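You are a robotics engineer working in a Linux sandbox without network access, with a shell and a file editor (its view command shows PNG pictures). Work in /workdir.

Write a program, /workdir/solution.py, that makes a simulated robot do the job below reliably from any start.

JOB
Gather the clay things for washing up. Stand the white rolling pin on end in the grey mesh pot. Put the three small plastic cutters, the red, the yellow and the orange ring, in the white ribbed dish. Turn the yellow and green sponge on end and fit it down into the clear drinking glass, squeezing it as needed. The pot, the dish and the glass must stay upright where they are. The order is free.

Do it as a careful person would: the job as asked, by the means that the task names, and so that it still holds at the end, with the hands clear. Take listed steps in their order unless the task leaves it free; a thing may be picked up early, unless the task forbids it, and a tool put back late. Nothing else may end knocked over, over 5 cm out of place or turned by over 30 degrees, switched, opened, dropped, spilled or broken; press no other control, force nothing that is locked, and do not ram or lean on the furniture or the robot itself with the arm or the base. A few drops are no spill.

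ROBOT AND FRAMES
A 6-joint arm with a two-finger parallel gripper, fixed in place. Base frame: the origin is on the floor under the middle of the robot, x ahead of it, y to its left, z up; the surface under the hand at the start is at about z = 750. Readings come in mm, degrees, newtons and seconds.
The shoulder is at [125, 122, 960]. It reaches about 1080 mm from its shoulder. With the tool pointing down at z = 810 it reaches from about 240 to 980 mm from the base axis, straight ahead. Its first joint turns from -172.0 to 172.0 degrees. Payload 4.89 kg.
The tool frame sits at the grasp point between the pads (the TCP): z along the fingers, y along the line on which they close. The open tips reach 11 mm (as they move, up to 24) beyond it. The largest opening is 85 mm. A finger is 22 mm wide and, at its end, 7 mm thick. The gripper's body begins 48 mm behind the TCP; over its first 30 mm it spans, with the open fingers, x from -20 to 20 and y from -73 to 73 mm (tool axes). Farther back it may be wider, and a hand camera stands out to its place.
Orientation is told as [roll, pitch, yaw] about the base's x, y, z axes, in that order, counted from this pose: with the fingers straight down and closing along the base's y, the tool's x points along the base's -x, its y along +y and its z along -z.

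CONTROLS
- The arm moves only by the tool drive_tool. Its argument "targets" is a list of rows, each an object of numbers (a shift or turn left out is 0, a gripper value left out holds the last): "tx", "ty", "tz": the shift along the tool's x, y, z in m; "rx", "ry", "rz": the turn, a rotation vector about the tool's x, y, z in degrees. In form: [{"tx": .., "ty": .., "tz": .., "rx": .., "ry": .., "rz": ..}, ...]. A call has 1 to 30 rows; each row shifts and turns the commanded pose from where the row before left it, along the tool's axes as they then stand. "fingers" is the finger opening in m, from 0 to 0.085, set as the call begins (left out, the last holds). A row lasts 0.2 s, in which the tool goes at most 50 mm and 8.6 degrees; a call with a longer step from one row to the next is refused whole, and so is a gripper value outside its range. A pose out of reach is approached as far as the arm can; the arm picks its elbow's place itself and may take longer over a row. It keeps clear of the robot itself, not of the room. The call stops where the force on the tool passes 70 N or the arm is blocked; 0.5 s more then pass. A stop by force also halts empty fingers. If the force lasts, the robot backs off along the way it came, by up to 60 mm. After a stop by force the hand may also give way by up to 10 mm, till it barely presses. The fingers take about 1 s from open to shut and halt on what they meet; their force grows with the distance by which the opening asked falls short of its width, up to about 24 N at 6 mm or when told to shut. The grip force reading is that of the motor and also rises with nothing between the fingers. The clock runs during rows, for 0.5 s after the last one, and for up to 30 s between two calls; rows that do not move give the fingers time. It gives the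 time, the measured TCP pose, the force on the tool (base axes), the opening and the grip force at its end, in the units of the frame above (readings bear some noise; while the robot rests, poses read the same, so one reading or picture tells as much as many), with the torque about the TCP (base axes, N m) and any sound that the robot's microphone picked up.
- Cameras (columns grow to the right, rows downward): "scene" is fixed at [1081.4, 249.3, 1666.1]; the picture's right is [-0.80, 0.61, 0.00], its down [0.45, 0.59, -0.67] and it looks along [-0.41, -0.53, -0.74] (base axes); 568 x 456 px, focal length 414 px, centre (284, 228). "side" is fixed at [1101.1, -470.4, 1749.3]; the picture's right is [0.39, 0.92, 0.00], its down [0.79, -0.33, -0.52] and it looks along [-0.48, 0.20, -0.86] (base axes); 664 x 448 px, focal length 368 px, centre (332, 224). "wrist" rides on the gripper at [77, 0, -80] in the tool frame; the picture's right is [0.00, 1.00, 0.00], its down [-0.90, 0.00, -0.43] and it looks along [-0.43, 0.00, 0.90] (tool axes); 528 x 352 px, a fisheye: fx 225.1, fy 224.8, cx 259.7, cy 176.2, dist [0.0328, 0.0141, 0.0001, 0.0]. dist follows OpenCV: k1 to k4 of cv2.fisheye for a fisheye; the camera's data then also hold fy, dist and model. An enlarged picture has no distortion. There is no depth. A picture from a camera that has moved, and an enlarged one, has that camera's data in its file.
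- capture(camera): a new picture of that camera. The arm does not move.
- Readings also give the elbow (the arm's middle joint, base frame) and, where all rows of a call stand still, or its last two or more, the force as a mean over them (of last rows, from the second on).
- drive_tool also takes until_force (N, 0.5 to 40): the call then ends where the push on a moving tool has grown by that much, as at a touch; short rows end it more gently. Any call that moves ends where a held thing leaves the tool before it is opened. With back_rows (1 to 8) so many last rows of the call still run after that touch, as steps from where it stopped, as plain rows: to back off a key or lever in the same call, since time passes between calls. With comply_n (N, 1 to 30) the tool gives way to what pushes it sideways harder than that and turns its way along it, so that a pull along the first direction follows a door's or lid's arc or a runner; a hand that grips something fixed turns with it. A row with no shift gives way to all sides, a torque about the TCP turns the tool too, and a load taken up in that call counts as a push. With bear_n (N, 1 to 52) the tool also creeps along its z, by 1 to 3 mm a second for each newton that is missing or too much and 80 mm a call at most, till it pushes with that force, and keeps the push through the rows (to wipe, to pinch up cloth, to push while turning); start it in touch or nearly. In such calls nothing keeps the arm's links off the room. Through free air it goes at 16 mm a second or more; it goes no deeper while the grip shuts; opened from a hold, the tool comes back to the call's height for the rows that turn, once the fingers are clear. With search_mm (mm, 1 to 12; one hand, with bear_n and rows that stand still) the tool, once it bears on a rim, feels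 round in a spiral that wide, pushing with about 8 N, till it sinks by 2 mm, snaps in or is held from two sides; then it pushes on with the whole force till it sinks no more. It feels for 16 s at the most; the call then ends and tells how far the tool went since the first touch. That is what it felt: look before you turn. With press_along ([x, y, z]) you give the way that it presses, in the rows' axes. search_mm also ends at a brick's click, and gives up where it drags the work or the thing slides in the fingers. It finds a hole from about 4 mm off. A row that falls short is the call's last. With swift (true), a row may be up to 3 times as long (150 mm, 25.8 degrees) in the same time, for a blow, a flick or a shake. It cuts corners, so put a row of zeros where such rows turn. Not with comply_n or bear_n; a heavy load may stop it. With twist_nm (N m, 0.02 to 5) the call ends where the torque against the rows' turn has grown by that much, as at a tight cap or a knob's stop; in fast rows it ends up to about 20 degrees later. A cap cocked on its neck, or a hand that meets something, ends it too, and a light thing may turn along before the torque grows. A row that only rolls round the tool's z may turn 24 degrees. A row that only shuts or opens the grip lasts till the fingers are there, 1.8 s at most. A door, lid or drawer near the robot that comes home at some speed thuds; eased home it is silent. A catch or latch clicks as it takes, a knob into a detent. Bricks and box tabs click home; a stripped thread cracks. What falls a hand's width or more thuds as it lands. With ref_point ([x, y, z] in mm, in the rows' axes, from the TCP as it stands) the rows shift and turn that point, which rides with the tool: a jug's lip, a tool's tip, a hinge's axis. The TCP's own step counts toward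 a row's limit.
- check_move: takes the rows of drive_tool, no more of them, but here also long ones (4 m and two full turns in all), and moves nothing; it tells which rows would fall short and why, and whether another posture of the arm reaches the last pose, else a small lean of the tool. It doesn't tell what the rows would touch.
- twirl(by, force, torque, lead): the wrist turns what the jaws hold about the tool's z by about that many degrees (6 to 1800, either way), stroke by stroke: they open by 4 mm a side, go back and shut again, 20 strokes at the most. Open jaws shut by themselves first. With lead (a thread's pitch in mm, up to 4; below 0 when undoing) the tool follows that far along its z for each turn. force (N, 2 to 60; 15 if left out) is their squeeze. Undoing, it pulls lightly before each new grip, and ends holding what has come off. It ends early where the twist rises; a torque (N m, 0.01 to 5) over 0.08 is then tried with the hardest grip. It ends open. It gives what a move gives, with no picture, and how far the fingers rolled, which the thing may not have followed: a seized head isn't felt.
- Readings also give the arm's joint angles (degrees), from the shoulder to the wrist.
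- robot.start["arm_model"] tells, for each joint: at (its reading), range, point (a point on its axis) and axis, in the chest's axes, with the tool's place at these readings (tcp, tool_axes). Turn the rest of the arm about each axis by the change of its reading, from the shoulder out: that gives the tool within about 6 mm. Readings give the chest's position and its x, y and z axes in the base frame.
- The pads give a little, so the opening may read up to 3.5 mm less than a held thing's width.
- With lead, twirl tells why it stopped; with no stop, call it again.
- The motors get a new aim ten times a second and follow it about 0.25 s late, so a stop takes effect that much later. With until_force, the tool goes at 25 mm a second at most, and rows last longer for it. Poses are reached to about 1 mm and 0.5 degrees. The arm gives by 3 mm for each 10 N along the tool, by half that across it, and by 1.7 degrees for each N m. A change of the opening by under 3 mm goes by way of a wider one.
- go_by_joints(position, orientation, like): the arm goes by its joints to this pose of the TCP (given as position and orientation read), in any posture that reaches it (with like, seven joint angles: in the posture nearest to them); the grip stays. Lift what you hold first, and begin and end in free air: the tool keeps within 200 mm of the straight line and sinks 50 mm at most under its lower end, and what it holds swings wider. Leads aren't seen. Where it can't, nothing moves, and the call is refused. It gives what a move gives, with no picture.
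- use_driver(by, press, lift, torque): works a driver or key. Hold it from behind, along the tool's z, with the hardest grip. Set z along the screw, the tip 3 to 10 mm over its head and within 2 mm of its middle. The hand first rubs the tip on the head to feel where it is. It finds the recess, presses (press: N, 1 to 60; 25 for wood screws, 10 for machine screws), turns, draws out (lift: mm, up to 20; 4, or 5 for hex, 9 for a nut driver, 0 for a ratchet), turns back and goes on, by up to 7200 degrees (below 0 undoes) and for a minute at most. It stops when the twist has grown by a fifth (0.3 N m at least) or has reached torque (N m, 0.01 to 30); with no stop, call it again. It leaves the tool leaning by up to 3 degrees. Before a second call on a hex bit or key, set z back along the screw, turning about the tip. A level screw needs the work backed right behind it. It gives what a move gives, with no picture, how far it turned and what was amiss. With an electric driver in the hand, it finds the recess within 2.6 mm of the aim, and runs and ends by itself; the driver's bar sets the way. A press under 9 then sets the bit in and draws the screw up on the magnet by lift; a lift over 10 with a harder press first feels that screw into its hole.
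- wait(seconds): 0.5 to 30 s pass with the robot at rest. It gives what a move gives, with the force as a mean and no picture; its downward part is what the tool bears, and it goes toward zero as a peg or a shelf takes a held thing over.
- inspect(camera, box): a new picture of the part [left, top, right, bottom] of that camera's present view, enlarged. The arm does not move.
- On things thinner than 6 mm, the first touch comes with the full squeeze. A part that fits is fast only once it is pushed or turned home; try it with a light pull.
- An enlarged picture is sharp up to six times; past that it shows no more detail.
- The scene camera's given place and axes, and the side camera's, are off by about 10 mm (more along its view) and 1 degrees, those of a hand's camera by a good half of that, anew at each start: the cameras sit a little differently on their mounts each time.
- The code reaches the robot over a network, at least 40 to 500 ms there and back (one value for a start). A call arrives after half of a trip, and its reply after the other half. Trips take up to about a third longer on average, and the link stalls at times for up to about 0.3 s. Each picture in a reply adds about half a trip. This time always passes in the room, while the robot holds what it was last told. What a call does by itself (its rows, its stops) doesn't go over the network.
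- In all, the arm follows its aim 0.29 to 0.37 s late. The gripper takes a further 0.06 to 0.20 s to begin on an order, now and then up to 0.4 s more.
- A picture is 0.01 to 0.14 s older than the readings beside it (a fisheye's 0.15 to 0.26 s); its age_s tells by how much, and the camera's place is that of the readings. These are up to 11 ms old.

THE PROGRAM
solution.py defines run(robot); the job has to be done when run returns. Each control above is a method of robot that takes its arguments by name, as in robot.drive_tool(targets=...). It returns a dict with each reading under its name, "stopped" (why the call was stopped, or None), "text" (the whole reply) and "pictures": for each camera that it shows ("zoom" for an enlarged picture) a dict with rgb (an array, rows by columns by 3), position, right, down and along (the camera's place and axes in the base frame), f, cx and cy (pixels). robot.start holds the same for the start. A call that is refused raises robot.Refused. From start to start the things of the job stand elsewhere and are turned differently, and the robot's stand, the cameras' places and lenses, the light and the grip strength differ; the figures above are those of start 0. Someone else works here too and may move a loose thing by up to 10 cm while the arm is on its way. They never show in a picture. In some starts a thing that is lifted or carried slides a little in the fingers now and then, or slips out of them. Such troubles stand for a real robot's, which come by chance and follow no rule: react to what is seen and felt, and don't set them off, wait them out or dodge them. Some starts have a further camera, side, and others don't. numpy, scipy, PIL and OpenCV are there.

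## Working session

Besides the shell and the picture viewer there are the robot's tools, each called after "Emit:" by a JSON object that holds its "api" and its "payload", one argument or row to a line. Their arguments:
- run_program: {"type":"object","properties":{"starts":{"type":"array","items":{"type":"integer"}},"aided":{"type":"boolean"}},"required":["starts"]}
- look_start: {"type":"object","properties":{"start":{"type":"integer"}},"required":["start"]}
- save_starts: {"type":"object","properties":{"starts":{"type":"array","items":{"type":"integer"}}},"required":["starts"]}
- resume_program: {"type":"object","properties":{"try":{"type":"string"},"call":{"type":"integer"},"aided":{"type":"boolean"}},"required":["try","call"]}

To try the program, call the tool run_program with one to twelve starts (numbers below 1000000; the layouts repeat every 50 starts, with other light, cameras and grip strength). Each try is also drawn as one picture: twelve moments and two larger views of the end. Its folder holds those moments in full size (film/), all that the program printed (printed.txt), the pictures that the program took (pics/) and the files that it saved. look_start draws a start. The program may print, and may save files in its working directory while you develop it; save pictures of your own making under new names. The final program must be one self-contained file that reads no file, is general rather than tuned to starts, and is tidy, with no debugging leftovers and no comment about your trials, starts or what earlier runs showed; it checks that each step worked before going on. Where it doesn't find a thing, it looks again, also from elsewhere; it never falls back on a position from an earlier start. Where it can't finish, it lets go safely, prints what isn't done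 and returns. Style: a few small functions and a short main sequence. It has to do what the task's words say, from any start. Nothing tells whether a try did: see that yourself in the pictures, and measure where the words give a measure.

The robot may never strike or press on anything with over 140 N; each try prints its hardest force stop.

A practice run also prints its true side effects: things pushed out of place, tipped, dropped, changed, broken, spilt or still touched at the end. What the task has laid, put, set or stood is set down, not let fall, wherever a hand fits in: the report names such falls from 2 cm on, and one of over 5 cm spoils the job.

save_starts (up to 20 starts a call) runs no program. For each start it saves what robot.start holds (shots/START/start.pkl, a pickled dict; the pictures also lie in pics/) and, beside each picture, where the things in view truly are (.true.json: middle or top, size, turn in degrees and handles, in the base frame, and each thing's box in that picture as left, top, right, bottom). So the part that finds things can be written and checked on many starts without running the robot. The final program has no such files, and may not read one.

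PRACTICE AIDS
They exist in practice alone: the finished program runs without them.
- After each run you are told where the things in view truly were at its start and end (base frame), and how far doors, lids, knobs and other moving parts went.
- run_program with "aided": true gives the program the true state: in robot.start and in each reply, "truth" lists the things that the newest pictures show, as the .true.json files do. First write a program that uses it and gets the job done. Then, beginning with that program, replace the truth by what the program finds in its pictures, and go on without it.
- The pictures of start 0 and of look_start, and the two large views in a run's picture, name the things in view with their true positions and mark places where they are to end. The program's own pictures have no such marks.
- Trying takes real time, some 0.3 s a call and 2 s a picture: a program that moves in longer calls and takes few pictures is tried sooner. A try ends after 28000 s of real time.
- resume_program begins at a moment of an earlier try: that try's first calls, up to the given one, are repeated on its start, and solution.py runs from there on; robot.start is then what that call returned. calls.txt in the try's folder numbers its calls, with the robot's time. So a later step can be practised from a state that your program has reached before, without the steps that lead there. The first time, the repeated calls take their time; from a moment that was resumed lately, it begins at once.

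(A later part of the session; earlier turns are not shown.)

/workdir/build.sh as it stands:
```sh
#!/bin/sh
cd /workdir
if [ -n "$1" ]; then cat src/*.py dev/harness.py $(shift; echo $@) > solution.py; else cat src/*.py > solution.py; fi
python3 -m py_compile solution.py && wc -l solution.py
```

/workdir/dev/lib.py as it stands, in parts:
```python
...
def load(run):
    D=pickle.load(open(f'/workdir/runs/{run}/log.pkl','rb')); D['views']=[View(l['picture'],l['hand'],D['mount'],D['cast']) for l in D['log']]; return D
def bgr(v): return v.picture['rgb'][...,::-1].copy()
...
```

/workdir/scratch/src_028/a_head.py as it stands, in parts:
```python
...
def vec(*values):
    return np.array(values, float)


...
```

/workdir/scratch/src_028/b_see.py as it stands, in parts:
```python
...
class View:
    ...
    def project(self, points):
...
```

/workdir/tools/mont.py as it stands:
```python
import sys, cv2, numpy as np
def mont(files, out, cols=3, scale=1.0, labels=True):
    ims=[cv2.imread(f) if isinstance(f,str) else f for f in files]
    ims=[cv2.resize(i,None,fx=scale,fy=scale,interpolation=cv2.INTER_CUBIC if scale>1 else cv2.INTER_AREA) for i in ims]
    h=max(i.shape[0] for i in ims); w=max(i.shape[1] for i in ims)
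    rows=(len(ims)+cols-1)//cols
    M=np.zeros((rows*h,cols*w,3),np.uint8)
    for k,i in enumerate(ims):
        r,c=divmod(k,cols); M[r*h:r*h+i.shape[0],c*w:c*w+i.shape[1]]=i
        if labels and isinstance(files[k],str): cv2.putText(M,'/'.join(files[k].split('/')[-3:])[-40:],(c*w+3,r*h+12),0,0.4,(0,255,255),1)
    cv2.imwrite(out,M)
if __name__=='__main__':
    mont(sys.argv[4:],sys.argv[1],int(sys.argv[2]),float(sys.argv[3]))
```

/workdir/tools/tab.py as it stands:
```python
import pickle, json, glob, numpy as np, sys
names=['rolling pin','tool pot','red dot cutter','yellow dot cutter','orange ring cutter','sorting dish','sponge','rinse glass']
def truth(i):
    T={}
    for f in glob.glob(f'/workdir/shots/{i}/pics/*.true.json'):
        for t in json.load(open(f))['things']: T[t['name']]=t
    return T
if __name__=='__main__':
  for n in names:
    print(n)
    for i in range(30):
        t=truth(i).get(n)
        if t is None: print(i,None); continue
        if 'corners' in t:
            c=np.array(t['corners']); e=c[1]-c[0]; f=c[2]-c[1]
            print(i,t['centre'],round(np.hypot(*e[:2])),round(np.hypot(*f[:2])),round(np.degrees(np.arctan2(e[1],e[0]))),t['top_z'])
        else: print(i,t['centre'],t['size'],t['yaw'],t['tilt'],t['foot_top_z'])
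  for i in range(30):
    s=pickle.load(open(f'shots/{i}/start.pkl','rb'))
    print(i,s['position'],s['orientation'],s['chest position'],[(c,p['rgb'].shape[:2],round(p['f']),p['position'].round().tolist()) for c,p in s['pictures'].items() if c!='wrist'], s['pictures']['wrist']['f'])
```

```bash
cd /workdir && awk '/spot sponge/{f=1} f{print}' runs/030_start32/log.txt | cut -c1-190 | grep -v "glance\|capture" | head -70
```

```text
  >> spot sponge = True Find(0.78 [949. 119. 780.] y110 [90 32 60])
  >> plan_grasp sponge = None 
  >> plan_drag = [-58.9 -34.    0. ] 
28 t302.4 cpu5.8 rows4 {'fingers': 0.0} [957.0, 127.0, 904.9] [0, 10, 160] F [0.6, 0.3, -0.2] gap 0.0 20.5   
  >> stays sponge = True 
30 t310.4 cpu3.3 rows20 {'until_force': 6} [956.7, 126.0, 828.5] [0, 10, 160] F [0.9, 0.1, 4.2] gap 0.0 15.2   
  >> lower = 1.07 
31 t313.9 cpu0.0 rows14 {'until_force': 9} [897.3, 91.2, 825.3] [0, 10, 160] F [0.3, 0.0, -0.6] gap 0.0 19.5   
      truth sponge [933.0, 106.0, 766.0] None None 782.0
32 t315.7 cpu0.0 rows6  [897.7, 91.5, 904.3] [0, 10, 160] F [0.3, -0.8, 0.4] gap 0.0 20.1   
33 t317.4 cpu0.2 rows4  [848.6, 115.7, 943.1] [0, 15, 150] F [0.0, 0.6, 0.5] gap 0.0 20.2   
35 t322.3 cpu3.3 rows4  [885.8, 135.2, 943.2] [0, 15, 150] F [-0.2, -0.6, -0.2] gap 0.0 20.8   
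  >> spot sponge = True Find(0.76 [931.5 105.9 766. ] y126 [90 60 32])
  >> plan_grasp sponge = None 
  >> plan_drag = [-34.6 -20.    0. ] 
37 t329.1 cpu4.4 rows8 {'fingers': 0.0} [942.3, 114.0, 903.5] [0, 0, 120] F [-0.2, -1.0, 0.6] gap 0.0 20.5   
  >> stays sponge = True 
39 t338.6 cpu3.3 rows27 {'until_force': 6} [943.0, 113.5, 801.0] [0, 0, 120] F [-0.7, -0.2, 5.1] gap 0.0 15.3   
  >> lower = 2.07 
40 t341.0 cpu0.0 rows9 {'until_force': 9} [909.7, 93.5, 800.0] [0, 0, 120] F [2.0, 1.8, 3.3] gap 0.0 15.1   
      truth sponge [903.0, 88.0, 766.0] None None 783.0
41 t343.1 cpu0.0 rows7  [908.7, 92.9, 900.8] [0, 0, 120] F [0.4, 0.4, 0.5] gap 0.0 20.3   
      truth sponge [900.0, 87.0, 766.0] None None 782.0
42 t344.8 cpu0.3 rows4  [871.9, 133.4, 940.1] [0, 15, 120] F [-0.7, 0.1, 0.0] gap 0.0 20.1   
  >> spot sponge = True Find(0.81 [899.3  86.9 766. ] y126 [90 60 32])
  >> plan_grasp sponge = [Pose([886.4 104.7 777.7] z[ 0.25 -0.34 -0.91] x[ 0.53 -0.73  0.42]) 76 Pose([15.  -0.  28.9] z[-0.42  0.    0.91] x[ 0.91 -0.    0.42])] 
  >> draw_nearer = None 
  >> plan_grasp sponge = [Pose([886.4 104.7 777.7] z[ 0.25 -0.34 -0.91] x[ 0.53 -0.73  0.42]) 76 Pose([15.  -0.  28.9] z[-0.42  0.    0.91] x[ 0.91 -0.    0.42])] 
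44 t350.2 cpu3.7 rows4 {'fingers': 0.076} [885.1, 104.2, 895.6] [0, 25, 126] F [0.0, 0.8, 0.0] gap 76.2 0.0   
  >> stays sponge = True 
46 t358.0 cpu3.5 rows12 {'until_force': 5} [885.9, 104.6, 807.4] [0, 25, 126] F [0.5, 0.3, -0.7] gap 76.2 0.1   
  >> stays sponge = True 
  >> line_up sponge = [Pose([886.4 104.7 777.7] z[ 0.25 -0.34 -0.91] x[ 0.53 -0.73  0.42]) 76 Pose([15.  -0.  28.9] z[-0.42  0.    0.91] x[ 0.91 -0.    0.42])] 
48 t363.7 cpu3.3 rows8 {'until_force': 4} [884.8, 104.4, 775.8] [0, 25, 126] F [0.5, 0.5, -0.3] gap 76.2 0.2   
  >> lower = -1.12 
49 t367.0 cpu0.0 rows1 {'fingers': 0.03} [885.2, 105.0, 779.3] [0, 25, 126] F [-0.8, 0.6, 5.3] gap 32.6 11.9   
50 t370.4 cpu0.0 rows10  [885.9, 104.8, 914.8] [0, 25, 126] F [-0.6, -0.1, -0.6] gap 32.6 9.4   
      truth sponge [901.0, 84.0, 895.0] None None 915.0
      inhand sponge [ 0.   0.1 -0.2] ax [-1.    0.04 -0.06]
  >> is_held sponge = True 
  >> plan_release sponge = [Pose([888.1 -99.  870.8] z[ 0.16  0.89 -0.42] x[-0.07 -0.42 -0.91]) 70 Pose([15.  -0.  28.9] z[-0.42  0.    0.91] x[ 0.91 -0.    0.42])] 
52 t376.0 cpu0.5 rows22  [889.0, -99.9, 950.2] [0, -65, 80] F [0.2, -0.3, 0.5] gap 32.6 9.1   
      truth sponge [892.0, -81.0, 924.0] None None 974.0
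      inhand sponge [ 0.5  0.2 -0.8] ax [ 0.02  1.   -0.  ]
  >> stays glass = True 
54 t379.1 cpu0.2 rows7 {'until_force': 5} [888.0, -99.8, 897.8] [0, -65, 80] F [0.3, -1.5, 0.7] gap 32.6 9.5   
      truth sponge [891.0, -81.0, 872.0] None None 921.0
      inhand sponge [ 0.1  0.1 -0.9] ax [ 0.02  1.   -0.  ]
  >> stays glass = True 
  >> line_up glass = [Pose([888.1 -99.  870.8] z[ 0.16  0.89 -0.42] x[-0.07 -0.42 -0.91]) 70 Pose([15.  -0.  28.9] z[-0.42  0.    0.91] x[ 0.91 -0.    0.42])] 
56 t381.4 cpu0.2 rows7 {'until_force': 5} [889.0, -99.3, 868.9] [0, -65, 80] F [-1.2, 0.2, 0.6] gap 32.6 9.3   
      truth sponge [892.0, -81.0, 843.0] None None 892.0
      inhand sponge [ 0.2  0.1 -1.4] ax [0.02 1.   0.02]
  >> lower = -1.14 
  >> is_held sponge = True 
58 t383.1 cpu0.1 rows1 {'fingers': 0.07} [889.0, -99.3, 869.0] [0, -65, 80] F [-1.3, -0.5, -0.6] gap 70.9 0.0   
      truth sponge [891.0, -83.0, 837.0] None None 885.0
      inhand sponge [ 6.3  0.7 -3.5] ax [-0.88  0.03 -0.47]
59 t384.7 cpu0.0 rows5  [878.0, -161.5, 898.5] [0, -65, 80] F [-0.7, -0.1, -0.6] gap 70.9 0.0   
60 t386.0 cpu0.0 rows3  [878.1, -161.4, 933.1] [0, -65, 80] F [0.1, 0.1, 0.3] gap 70.9 0.1   
61 t390.7 cpu0.2 rows19  [864.5, -32.3, 941.7] [0, 15, 120] F [-0.3, -0.7, 0.6] gap 70.9 0.1   
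  >> spot glass = False Find(0.67 [891.5 -79.5 842. ] y0 None)
  >> showing sponge = 2484.03 
  >> is_in sponge = True 
64 t392.8 cpu0.3 rows4 {'fingers': 0.0} [891.5, -79.9, 947.9] [0, 0, 120] F [-0.2, -0.5, -0.1] gap 0.0 19.9   
65 t397.7 cpu0.0 rows21 {'until_force': 8} [891.4, -79.2, 870.7] [0, 0, 120] F [0.0, 0.6, 4.8] gap 0.0 15.1   
      truth sponge [891.0, -82.0, 807.0] None None 853.0
  >> lower = 0.69 
66 t399.6 cpu0.0 rows6  [892.7, -79.3, 948.1] [0, 0, 120] F [-0.4, -0.8, -0.1] gap 0.0 20.2   
      truth sponge [892.0, -81.0, 810.0] None None 857.0
```

```bash
cd /workdir && ./build.sh dev
```

```text
1074 solution.py
```

Emit:
{"api": "run_program", "payload": {
  "starts": [82,84,87,89,115],
  "aided": true
}}

```text
start 82: the program ran to its end; ended at 359 s after 143 calls; force stops 0; side effects: none; picture: runs/031_start82/film.png
truly, at the start (base frame, mm): rolling pin middle [569.0, -459.0, 764.0], turned 41.0 degrees; tool pot middle [430.0, -460.0, 799.0], turned -90.0 degrees; red dot cutter middle [574.0, -293.0, 756.0], turned -90.0 degrees; sorting dish middle [923.0, -279.0, 773.0], turned -157.0 degrees; yellow dot cutter middle [581.0, -316.0, 756.0], turned -105.0 degrees; orange ring cutter middle [481.0, -276.0, 755.0], turned 102.0 degrees; sponge middle [1058.0, 179.0, 766.0]; rinse glass middle [892.0, -80.0, 796.0], turned 140.0 degrees; plain black clay disc middle [524.0, -88.0, 758.0]; plain black clay disc middle [520.0, -102.0, 758.0]; large white clay block middle [577.0, -32.0, 762.0]; plain black clay disc middle [520.0, -117.0, 758.0]; plain black clay disc middle [511.0, -84.0, 758.0]; ochre clay lump middle [571.0, -139.0, 758.0]; plain black clay disc middle [506.0, -99.0, 758.0]; purple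 clay slab middle [576.0, -88.0, 755.0]
truly, at the end (base frame, mm): rolling pin middle [430.0, -460.0, 866.0], turned 174.0 degrees; tool pot middle [430.0, -460.0, 799.0], turned -90.0 degrees; red dot cutter middle [930.0, -292.0, 764.0], turned -60.0 degrees; sorting dish middle [923.0, -279.0, 773.0], turned -156.0 degrees; yellow dot cutter middle [913.0, -272.0, 764.0], turned -116.0 degrees; orange ring cutter middle [935.0, -272.0, 763.0], turned 66.0 degrees; sponge middle [892.0, -80.0, 809.0]; rinse glass middle [892.0, -80.0, 796.0], turned 140.0 degrees; dark purple clay offcut middle [636.0, -253.0, 775.0]; oblong lilac clay lump middle [630.0, -172.0, 756.0]; crumpled violet clay lump middle [614.0, -148.0, 758.0]; wrapped purple clay block middle [642.0, -261.0, 760.0], turned -86.0 degrees; ochre clay lump middle [571.0, -139.0, 758.0]; pink clay lump middle [633.0, -132.0, 759.0]; resin jar lid middle [765.0, -300.0, 801.0], turned -98.0 degrees; plain black clay disc middle [520.0, -134.0, 758.0]
truly, parts that move: dial turns from 0 (shut) to 355 (open) degrees: 0 at the start, 0 to 0 on the way, 0 at the end; UV lamp start key slides from 0 (shut) to 2 (open) mm: -0 at the start, -0 to -0 on the way, -0 at the end; UV lamp drawer slides from 0 (shut) to 85 (open) mm: 0 at the start, 0 to 0 on the way, 0 at the end; pliers handle turns from 0 (shut) to 14 (open) degrees: -0 at the start, -0 to -0 on the way, -0 at the end

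start 84: the program ran to its end; ended at 399 s after 145 calls; force stops 0; side effects: none; picture: runs/031_start84/film.png
truly, at the start (base frame, mm): rolling pin middle [569.0, -509.0, 764.0], turned 41.0 degrees; tool pot middle [419.0, -544.0, 799.0], turned 90.0 degrees; red dot cutter middle [574.0, -343.0, 756.0], turned -90.0 degrees; sorting dish middle [963.0, -345.0, 773.0], turned -23.0 degrees; yellow dot cutter middle [580.0, -366.0, 756.0], turned -105.0 degrees; orange ring cutter middle [398.0, -357.0, 755.0], turned -13.0 degrees; sponge middle [1066.0, 157.0, 766.0]; rinse glass middle [904.0, -114.0, 796.0], turned 9.0 degrees; clay scale tare button middle [504.0, 230.0, 769.0], slid to -0.0 (shut 0.0, open 2.0); clear bead tray middle [576.0, 11.0, 753.0], turned -90.0 degrees; clay scale middle [590.0, 285.0, 759.0], turned -90.0 degrees; large white clay block middle [577.0, -82.0, 762.0]; small white clay block middle [561.0, -103.0, 756.0]; small clear tub middle [621.0, -95.0, 758.0], turned -125.0 degrees; baked white round middle [731.0, -14.0, 751.0], turned -90.0 degrees; sheeter thickness dial middle [540.0, 453.0, 855.0], turned to 0.0 degrees (shut 0.0, open 100.0)
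truly, at the end (base frame, mm): rolling pin middle [417.0, -545.0, 866.0], turned -74.0 degrees; tool pot middle [419.0, -544.0, 799.0], turned 90.0 degrees; red dot cutter middle [974.0, -368.0, 764.0], turned -61.0 degrees; sorting dish middle [963.0, -345.0, 773.0], turned -23.0 degrees; yellow dot cutter middle [957.0, -343.0, 764.0], turned -31.0 degrees; orange ring cutter middle [977.0, -336.0, 763.0], turned 31.0 degrees; sponge middle [904.0, -114.0, 809.0]; rinse glass middle [904.0, -114.0, 796.0], turned 9.0 degrees; crumpled violet clay lump middle [614.0, -198.0, 758.0]; dark purple clay offcut middle [636.0, -303.0, 775.0]; pink clay lump middle [633.0, -182.0, 759.0]; ochre clay lump middle [571.0, -189.0, 758.0]; oblong lilac clay lump middle [630.0, -223.0, 756.0]; plain black clay disc middle [534.0, -184.0, 758.0]; plain black clay disc middle [533.0, -169.0, 758.0]; tan clay lump middle [607.0, -126.0, 757.0]
truly, parts that move: clay scale tare button slides from 0 (shut) to 2 (open) mm: -0 at the start, -0 to -0 on the way, -0 at the end; sheeter thickness dial turns from 0 (shut) to 100 (open) degrees: 0 at the start, 0 to 0 on the way, 0 at the end; dial turns from 0 (shut) to 355 (open) degrees: 0 at the start, 0 to 0 on the way, 0 at the end; UV lamp start key slides from 0 (shut) to 2 (open) mm: -0 at the start, -0 to -0 on the way, -0 at the end; UV lamp drawer slides from 0 (shut) to 85 (open) mm: 0 at the start, 0 to 0 on the way, 0 at the end; pliers handle turns from 0 (shut) to 14 (open) degrees: -0 at the start, -0 to -0 on the way, -0 at the end

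start 87: the program ran to its end; ended at 373 s after 144 calls; force stops 0; side effects: none; picture: runs/031_start87/film.png
truly, at the start (base frame, mm): rolling pin middle [569.0, -459.0, 764.0], turned 41.0 degrees; tool pot middle [411.0, -534.0, 799.0], turned -9.0 degrees; sorting dish middle [1034.0, -318.0, 773.0], turned 144.0 degrees; sponge middle [1028.0, 99.0, 766.0]; rinse glass middle [914.0, -90.0, 796.0], turned 22.0 degrees; oval steel scraper middle [445.0, -351.0, 752.0], turned 8.0 degrees; black clay patty middle [446.0, -307.0, 753.0]; ball stylus middle [570.0, -503.0, 755.0], turned 41.0 degrees; needle tool middle [606.0, -505.0, 754.0], turned 25.0 degrees; chain-nose pliers middle [636.0, -540.0, 756.0], turned -90.0 degrees
truly, at the end (base frame, mm): rolling pin middle [412.0, -534.0, 866.0], turned -108.0 degrees; tool pot middle [411.0, -534.0, 799.0], turned -9.0 degrees; red dot cutter middle [1040.0, -323.0, 764.0], turned 151.0 degrees; sorting dish middle [1034.0, -318.0, 773.0], turned 144.0 degrees; yellow dot cutter middle [1045.0, -326.0, 778.0], turned 151.0 degrees; orange ring cutter middle [1027.0, -315.0, 766.0], turned 73.0 degrees; sponge middle [914.0, -90.0, 809.0]; rinse glass middle [914.0, -90.0, 796.0], turned 22.0 degrees; dark purple clay offcut middle [636.0, -253.0, 775.0]; oblong lilac clay lump middle [630.0, -173.0, 756.0]; crumpled violet clay lump middle [614.0, -148.0, 758.0]; wrapped purple clay block middle [642.0, -261.0, 760.0], turned -86.0 degrees; ochre clay lump middle [571.0, -139.0, 758.0]; pink clay lump middle [633.0, -132.0, 759.0]; resin jar lid middle [765.0, -300.0, 801.0], turned -98.0 degrees; plain black clay disc middle [520.0, -134.0, 758.0]
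truly, parts that move: dial turns from 0 (shut) to 355 (open) degrees: 0 at the start, 0 to 0 on the way, 0 at the end; UV lamp start key slides from 0 (shut) to 2 (open) mm: -0 at the start, -0 to -0 on the way, -0 at the end; UV lamp drawer slides from 0 (shut) to 85 (open) mm: 0 at the start, 0 to 0 on the way, 0 at the end; pliers handle turns from 0 (shut) to 14 (open) degrees: -0 at the start, -0 to -0 on the way, -0 at the end

start 89: the program ran to its end; ended at 379 s after 164 calls; force stops 0; side effects: none; picture: runs/031_start89/film.png
truly, at the start (base frame, mm): rolling pin middle [569.0, -509.0, 764.0], turned 41.0 degrees; tool pot middle [430.0, -510.0, 799.0], turned -90.0 degrees; red dot cutter middle [574.0, -343.0, 756.0], turned -90.0 degrees; sorting dish middle [973.0, -237.0, 773.0], turned -101.0 degrees; yellow dot cutter middle [581.0, -366.0, 756.0], turned -105.0 degrees; orange ring cutter middle [539.0, -357.0, 755.0], turned 103.0 degrees; sponge middle [1060.0, 21.0, 766.0]; rinse glass middle [854.0, 17.0, 796.0], turned -157.0 degrees; black clay patty middle [446.0, -357.0, 753.0]; oval steel scraper middle [445.0, -401.0, 752.0], turned 8.0 degrees; daisy charm middle [421.0, -229.0, 758.0], turned -90.0 degrees; daisy charm middle [414.0, -212.0, 758.0], turned -90.0 degrees; two-flower charm middle [432.0, -214.0, 758.0], turned -150.0 degrees; daisy charm middle [405.0, -194.0, 758.0], turned -90.0 degrees; daisy charm middle [422.0, -195.0, 758.0], turned -90.0 degrees; two-flower charm middle [440.0, -198.0, 758.0], turned -60.0 degrees
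truly, at the end (base frame, mm): rolling pin middle [430.0, -508.0, 866.0], turned 141.0 degrees; tool pot middle [430.0, -510.0, 799.0], turned -90.0 degrees; red dot cutter middle [983.0, -253.0, 764.0], turned -60.0 degrees; sorting dish middle [973.0, -237.0, 773.0], turned -101.0 degrees; yellow dot cutter middle [962.0, -231.0, 764.0], turned -116.0 degrees; orange ring cutter middle [991.0, -225.0, 763.0], turned 35.0 degrees; sponge middle [854.0, 17.0, 809.0]; rinse glass middle [854.0, 17.0, 796.0], turned -157.0 degrees; crumpled violet clay lump middle [614.0, -198.0, 758.0]; dark purple clay offcut middle [636.0, -303.0, 775.0]; pink clay lump middle [633.0, -182.0, 759.0]; ochre clay lump middle [571.0, -189.0, 758.0]; oblong lilac clay lump middle [630.0, -222.0, 756.0]; tan clay lump middle [607.0, -126.0, 757.0]; purple clay slab middle [576.0, -138.0, 755.0]; plain black clay disc middle [533.0, -153.0, 758.0]
truly, parts that move: dial turns from 0 (shut) to 355 (open) degrees: 0 at the start, 0 to 0 on the way, 0 at the end; UV lamp start key slides from 0 (shut) to 2 (open) mm: -0 at the start, -0 to -0 on the way, -0 at the end; UV lamp drawer slides from 0 (shut) to 85 (open) mm: 0 at the start, 0 to 0 on the way, 0 at the end; pliers handle turns from 0 (shut) to 14 (open) degrees: -0 at the start, -0 to -0 on the way, -0 at the end
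trouble: the orange did not come along

start 115: the program ran to its end; ended at 441 s after 146 calls; force stops 0; side effects: none; picture: runs/031_start115/film.png
truly, at the start (base frame, mm): rolling pin middle [619.0, -509.0, 764.0], turned 41.0 degrees; tool pot middle [480.0, -510.0, 799.0], turned -90.0 degrees; red dot cutter middle [624.0, -343.0, 756.0], turned -90.0 degrees; sorting dish middle [1037.0, -347.0, 773.0], turned -3.0 degrees; yellow dot cutter middle [631.0, -366.0, 756.0], turned -105.0 degrees; orange ring cutter middle [547.0, -359.0, 755.0], turned -67.0 degrees; sponge middle [1040.0, -7.0, 766.0]; rinse glass middle [997.0, -231.0, 796.0], turned 11.0 degrees; large white clay block middle [627.0, -82.0, 762.0]; small white clay block middle [611.0, -103.0, 756.0]; plain black clay disc middle [556.0, -120.0, 758.0]; clear bead tray middle [626.0, 11.0, 753.0], turned -90.0 degrees; plain black clay disc middle [561.0, -134.0, 758.0]; plain black clay disc middle [574.0, -138.0, 758.0]; plain black clay disc middle [547.0, -134.0, 758.0]; small clear tub middle [671.0, -95.0, 758.0], turned -125.0 degrees
truly, at the end (base frame, mm): rolling pin middle [479.0, -511.0, 866.0], turned 151.0 degrees; tool pot middle [480.0, -510.0, 799.0], turned -90.0 degrees; red dot cutter middle [1051.0, -355.0, 764.0], turned 152.0 degrees; sorting dish middle [1037.0, -347.0, 773.0], turned -3.0 degrees; yellow dot cutter middle [1032.0, -343.0, 765.0], turned -179.0 degrees; orange ring cutter middle [1056.0, -325.0, 763.0], turned 73.0 degrees; sponge middle [997.0, -231.0, 810.0]; rinse glass middle [997.0, -231.0, 796.0], turned 11.0 degrees; ochre clay lump middle [621.0, -189.0, 758.0]; crumpled violet clay lump middle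 [664.0, -198.0, 758.0]; plain black clay disc middle [556.0, -149.0, 758.0]; plain black clay disc middle [527.0, -178.0, 758.0]; plain black clay disc middle [529.0, -164.0, 758.0]; pink clay lump middle [683.0, -182.0, 759.0]; purple clay slab middle [626.0, -138.0, 755.0]; plain black clay disc middle [547.0, -134.0, 758.0]
truly, parts that move: clay scale tare button slides from 0 (shut) to 2 (open) mm: -0 at the start, -0 to -0 on the way, -0 at the end; dial turns from 0 (shut) to 355 (open) degrees: 0 at the start, 0 to 0 on the way, 0 at the end; UV lamp start key slides from 0 (shut) to 2 (open) mm: -0 at the start, -0 to -0 on the way, -0 at the end; UV lamp drawer slides from 0 (shut) to 85 (open) mm: 0 at the start, 0 to 0 on the way, 0 at the end; pliers handle turns from 0 (shut) to 14 (open) degrees: -0 at the start, -0 to -0 on the way, -0 at the end
```

```bash
cd /workdir && python3 tools/scan.py 031; for d in runs/031_*; do awk '/plan_drag/{f=1} f&&/truth sponge/{printf "%s ",$0} /draw_nearer/{f=0} END{print ""}' $d/log.txt | sed 's/ *truth sponge//g; s/None None//g'; done; awk '/spot orange/{f=1} f{print} /showing orange/{c++; if(c==2)exit}' runs/031_start89/log.txt | cut -c1-170 | grep -v "glance\|capture\|inspect" | head -42
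```

```text
031_start115 di0.76 gl0.70 po0.39 re0.69 ye0.97 or0.89 sp0.89 pi0.85 | di:1(2N); plan_drag = [-121.2   70.     0. ]; po:3(1N)
031_start82 di0.79 gl0.81 po0.37 re0.73 ye0.97 or0.84 sp0.89 pi0.82 | di:0(1N); di:2(1N); or:2(2N); di:12(0N); plan_drag = [ -70.  -121.2    0. ]; po:-2(1N)
031_start84 di0.80 gl0.65 po0.43 re0.89 ye0.97 or0.88 sp0.88 pi0.83 | di:-0(2N); di:-4(1N); plan_drag = [-121.2  -70.     0. ]; po:0(1N)
031_start87 di0.75 gl0.68 po0.41 re0.68 ye0.97 or0.74 sp0.87 pi0.81 | di:6(1N); plan_drag = [-77.9 -45.    0. ]; po:-2(1N)
031_start89 di0.79 gl0.61 po0.43 re0.70 ye0.97 or0.74 sp0.90 pi0.83 | di:0(1N); di:-4(1N); di:12(1N); plan_drag = [-20.   34.6   0. ]; po:3(1N)
 [921.0, 61.0, 766.0]  784.0 
 [991.0, 62.0, 766.0]  784.0 
 [947.0, 90.0, 766.0]  784.0 
 [953.0, 56.0, 766.0]  784.0 
 [1041.0, 51.0, 766.0]  784.0 [1040.0, 54.0, 766.0]  782.0 
  >> spot orange = True Find(0.83 [ 539.9 -357.8  757. ] y0 [18. 18. 13.])
  >> plan_grasp orange = [Pose([ 539.9 -357.8  776.5] z[ 0.  0. -1.] x[0.71 0.71 0.  ]) 27 Pose([ 0.   0.  19.5] z[-1. -0.  0.] x[0. 0. 1.])] 
74 t162.1 cpu0.4 rows5 {'fingers': 0.027} [538.1, -357.6, 903.1] [0, 0, -135] F [-1.0, 0.5, -0.8] gap 26.9 0.1   
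  >> stays orange = True 
76 t167.1 cpu0.1 rows13 {'until_force': 5} [540.0, -357.9, 805.7] [0, 0, -135] F [0.2, -0.3, -0.1] gap 26.9 0.0   
      truth orange ring cutter [526.0, -413.0, 755.0] 100.0 0 [750.0, 759.0]
  >> stays orange = True 
  >> line_up orange = [Pose([ 539.9 -357.8  776.5] z[ 0.  0. -1.] x[0.71 0.71 0.  ]) 27 Pose([ 0.   0.  19.5] z[-1. -0.  0.] x[0. 0. 1.])] 
78 t169.7 cpu0.1 rows8 {'until_force': 4} [539.6, -357.7, 776.4] [0, 0, -135] F [0.5, 0.5, 0.1] gap 26.9 0.1   
  >> lower = -0.06 
79 t171.1 cpu0.0 rows1 {'fingers': 0.0} [539.6, -357.7, 776.4] [0, 0, -135] F [0.9, -0.9, -0.6] gap 0.0 15.8   
80 t173.7 cpu0.0 rows9  [539.1, -358.3, 908.3] [0, 0, -135] F [-0.7, 1.1, -0.5] gap 0.0 16.1   
  >> is_held orange = False 
  >> is_held orange = False 
81 t177.9 cpu0.4 rows15  [927.8, -265.6, 942.9] [0, 15, -150] F [-0.2, 0.1, 0.5] gap 0.0 15.6   
  >> spot dish = True Find(0.79 [ 973.5 -237.   796. ] y0 None)
  >> showing orange = 0.00 
  >> is_in orange = False 
85 t180.7 cpu0.5 rows4  [926.7, -265.5, 943.1] [0, 15, -150] F [0.5, -0.2, 0.5] gap 0.0 16.2   
  >> spot dish = True Find(0.79 [ 974.  -236.5  796. ] y0 None)
87 t185.8 cpu0.8 rows17  [512.8, -404.8, 943.9] [0, 15, -120] F [0.6, 1.1, -0.4] gap 0.0 16.3   
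91 t188.4 cpu0.4 rows4  [499.4, -461.7, 943.1] [0, 15, -120] F [-0.4, 0.1, -0.3] gap 0.0 16.5   
  >> spot orange = True Find(0.74 [ 526.9 -414.2  757. ] y90 [18.5 18.  13. ])
  >> plan_grasp orange = [Pose([ 526.9 -414.2  776.5] z[ 0.  0. -1.] x[0. 1. 0.]) 27 Pose([ 0.   0.  19.5] z[-1.  0.  0.] x[0. 0. 1.])] 
95 t191.8 cpu0.5 rows8 {'fingers': 0.027} [526.7, -414.7, 904.2] [0, 0, -90] F [0.4, -0.6, -0.1] gap 26.8 0.0   
  >> stays orange = True 
97 t196.8 cpu0.1 rows13 {'until_force': 5} [527.7, -414.0, 807.4] [0, 0, -90] F [1.0, -0.3, 0.9] gap 26.8 0.0   
  >> stays orange = True 
  >> line_up orange = [Pose([ 526.9 -414.2  776.5] z[ 0.  0. -1.] x[0. 1. 0.]) 27 Pose([ 0.   0.  19.5] z[-1.  0.  0.] x[0. 0. 1.])] 
99 t199.4 cpu0.1 rows8 {'until_force': 4} [526.6, -414.7, 776.6] [0, 0, -90] F [0.1, -0.5, -0.5] gap 26.8 0.0   
  >> lower = 0.06 
100 t200.8 cpu0.0 rows1 {'fingers': 0.0} [526.6, -414.7, 776.6] [0, 0, -90] F [0.6, -0.4, -1.0] gap 17.2 20.0   
101 t203.3 cpu0.0 rows9  [526.0, -415.8, 906.9] [0, 0, -90] F [0.9, -0.2, -1.0] gap 17.2 19.7   
      truth orange ring cutter [526.0, -415.0, 885.0] 100.0 0 [880.0, 890.0]
  >> is_held orange = True 
  >> plan_release orange = [Pose([ 981.5 -232.2  784.5] z[ 0.24  0.14 -0.96] x[0.83 0.48 0.28]) 22 Pose([ 0.   0.  19.5] z[-1.  0.  0.] x[0. 0. 1.])] 
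102 t209.7 cpu1.8 rows19  [980.2, -232.2, 906.4] [0, 16, -150] F [1.1, 0.2, -0.2] gap 17.2 19.4   
      truth orange ring cutter [986.0, -228.0, 886.0] 41.0 16 [879.0, 893.0]
      inhand orange ring cutter [ 2.1 -0.7 -1.3] 
  >> stays dish = True 
104 t214.7 cpu0.2 rows12 {'until_force': 5} [981.9, -232.9, 810.4] [0, 16, -150] F [-0.5, -0.2, 0.4] gap 17.2 20.1   
      truth orange ring cutter [988.0, -229.0, 790.0] 41.0 16 [783.0, 797.0]
```

```bash
cd /workdir && grep -A2 "^77 capture" runs/031_start89/log.txt | cut -c1-250; cat > scratch/v89.py <<'EOF'
exec(open('/workdir/dev/lib.py').read())
D=load('031_start89'); out=[]
for v,l in zip(D['views'],D['log']):
    if l['n'] in (75,77):
        im=bgr(v)
        for p,c in (((540,-358,757),(255,0,0)),((526,-413,757),(0,255,0))):
            cv2.circle(im,np.int32(v.project(vec(*p))),22,c,1)
        out.append(im)
mont(out,'/workdir/scratch/v89.png',2,1.2)
EOF
timeout 200 python3 scratch/v89.py
```

```text
77 capture {'camera': 'wrist'} cpu0.0
  >> glance orange = [Find(0.02 [ 696.7 -335.2  757. ] y150 [ 6.9  3.5 13. ]) Find(0.02 [ 696.7 -335.2  757. ] y150 [ 6.9  3.5 13. ]) Find(0.02 [ 696.7 -335.2  757. ] y150 [ 6.9  3.5 13. ])] 
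  >> stays orange = True 
```

View /workdir/scratch/v89.png

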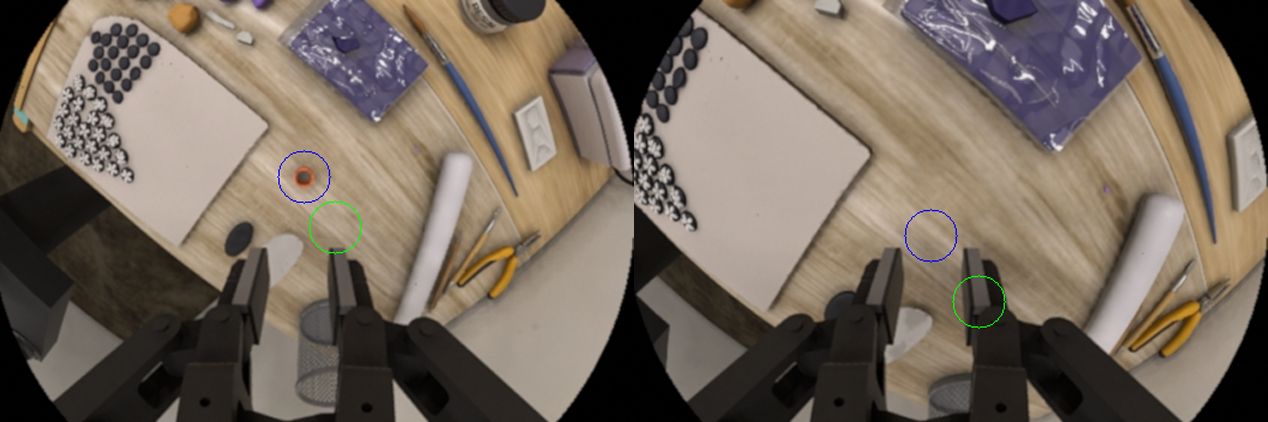

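```bash
cd /workdir && ./build.sh && cp solution.py scratch/final_032.py && awk 'length($0)>120' solution.py
```

```text
1003 solution.py
```

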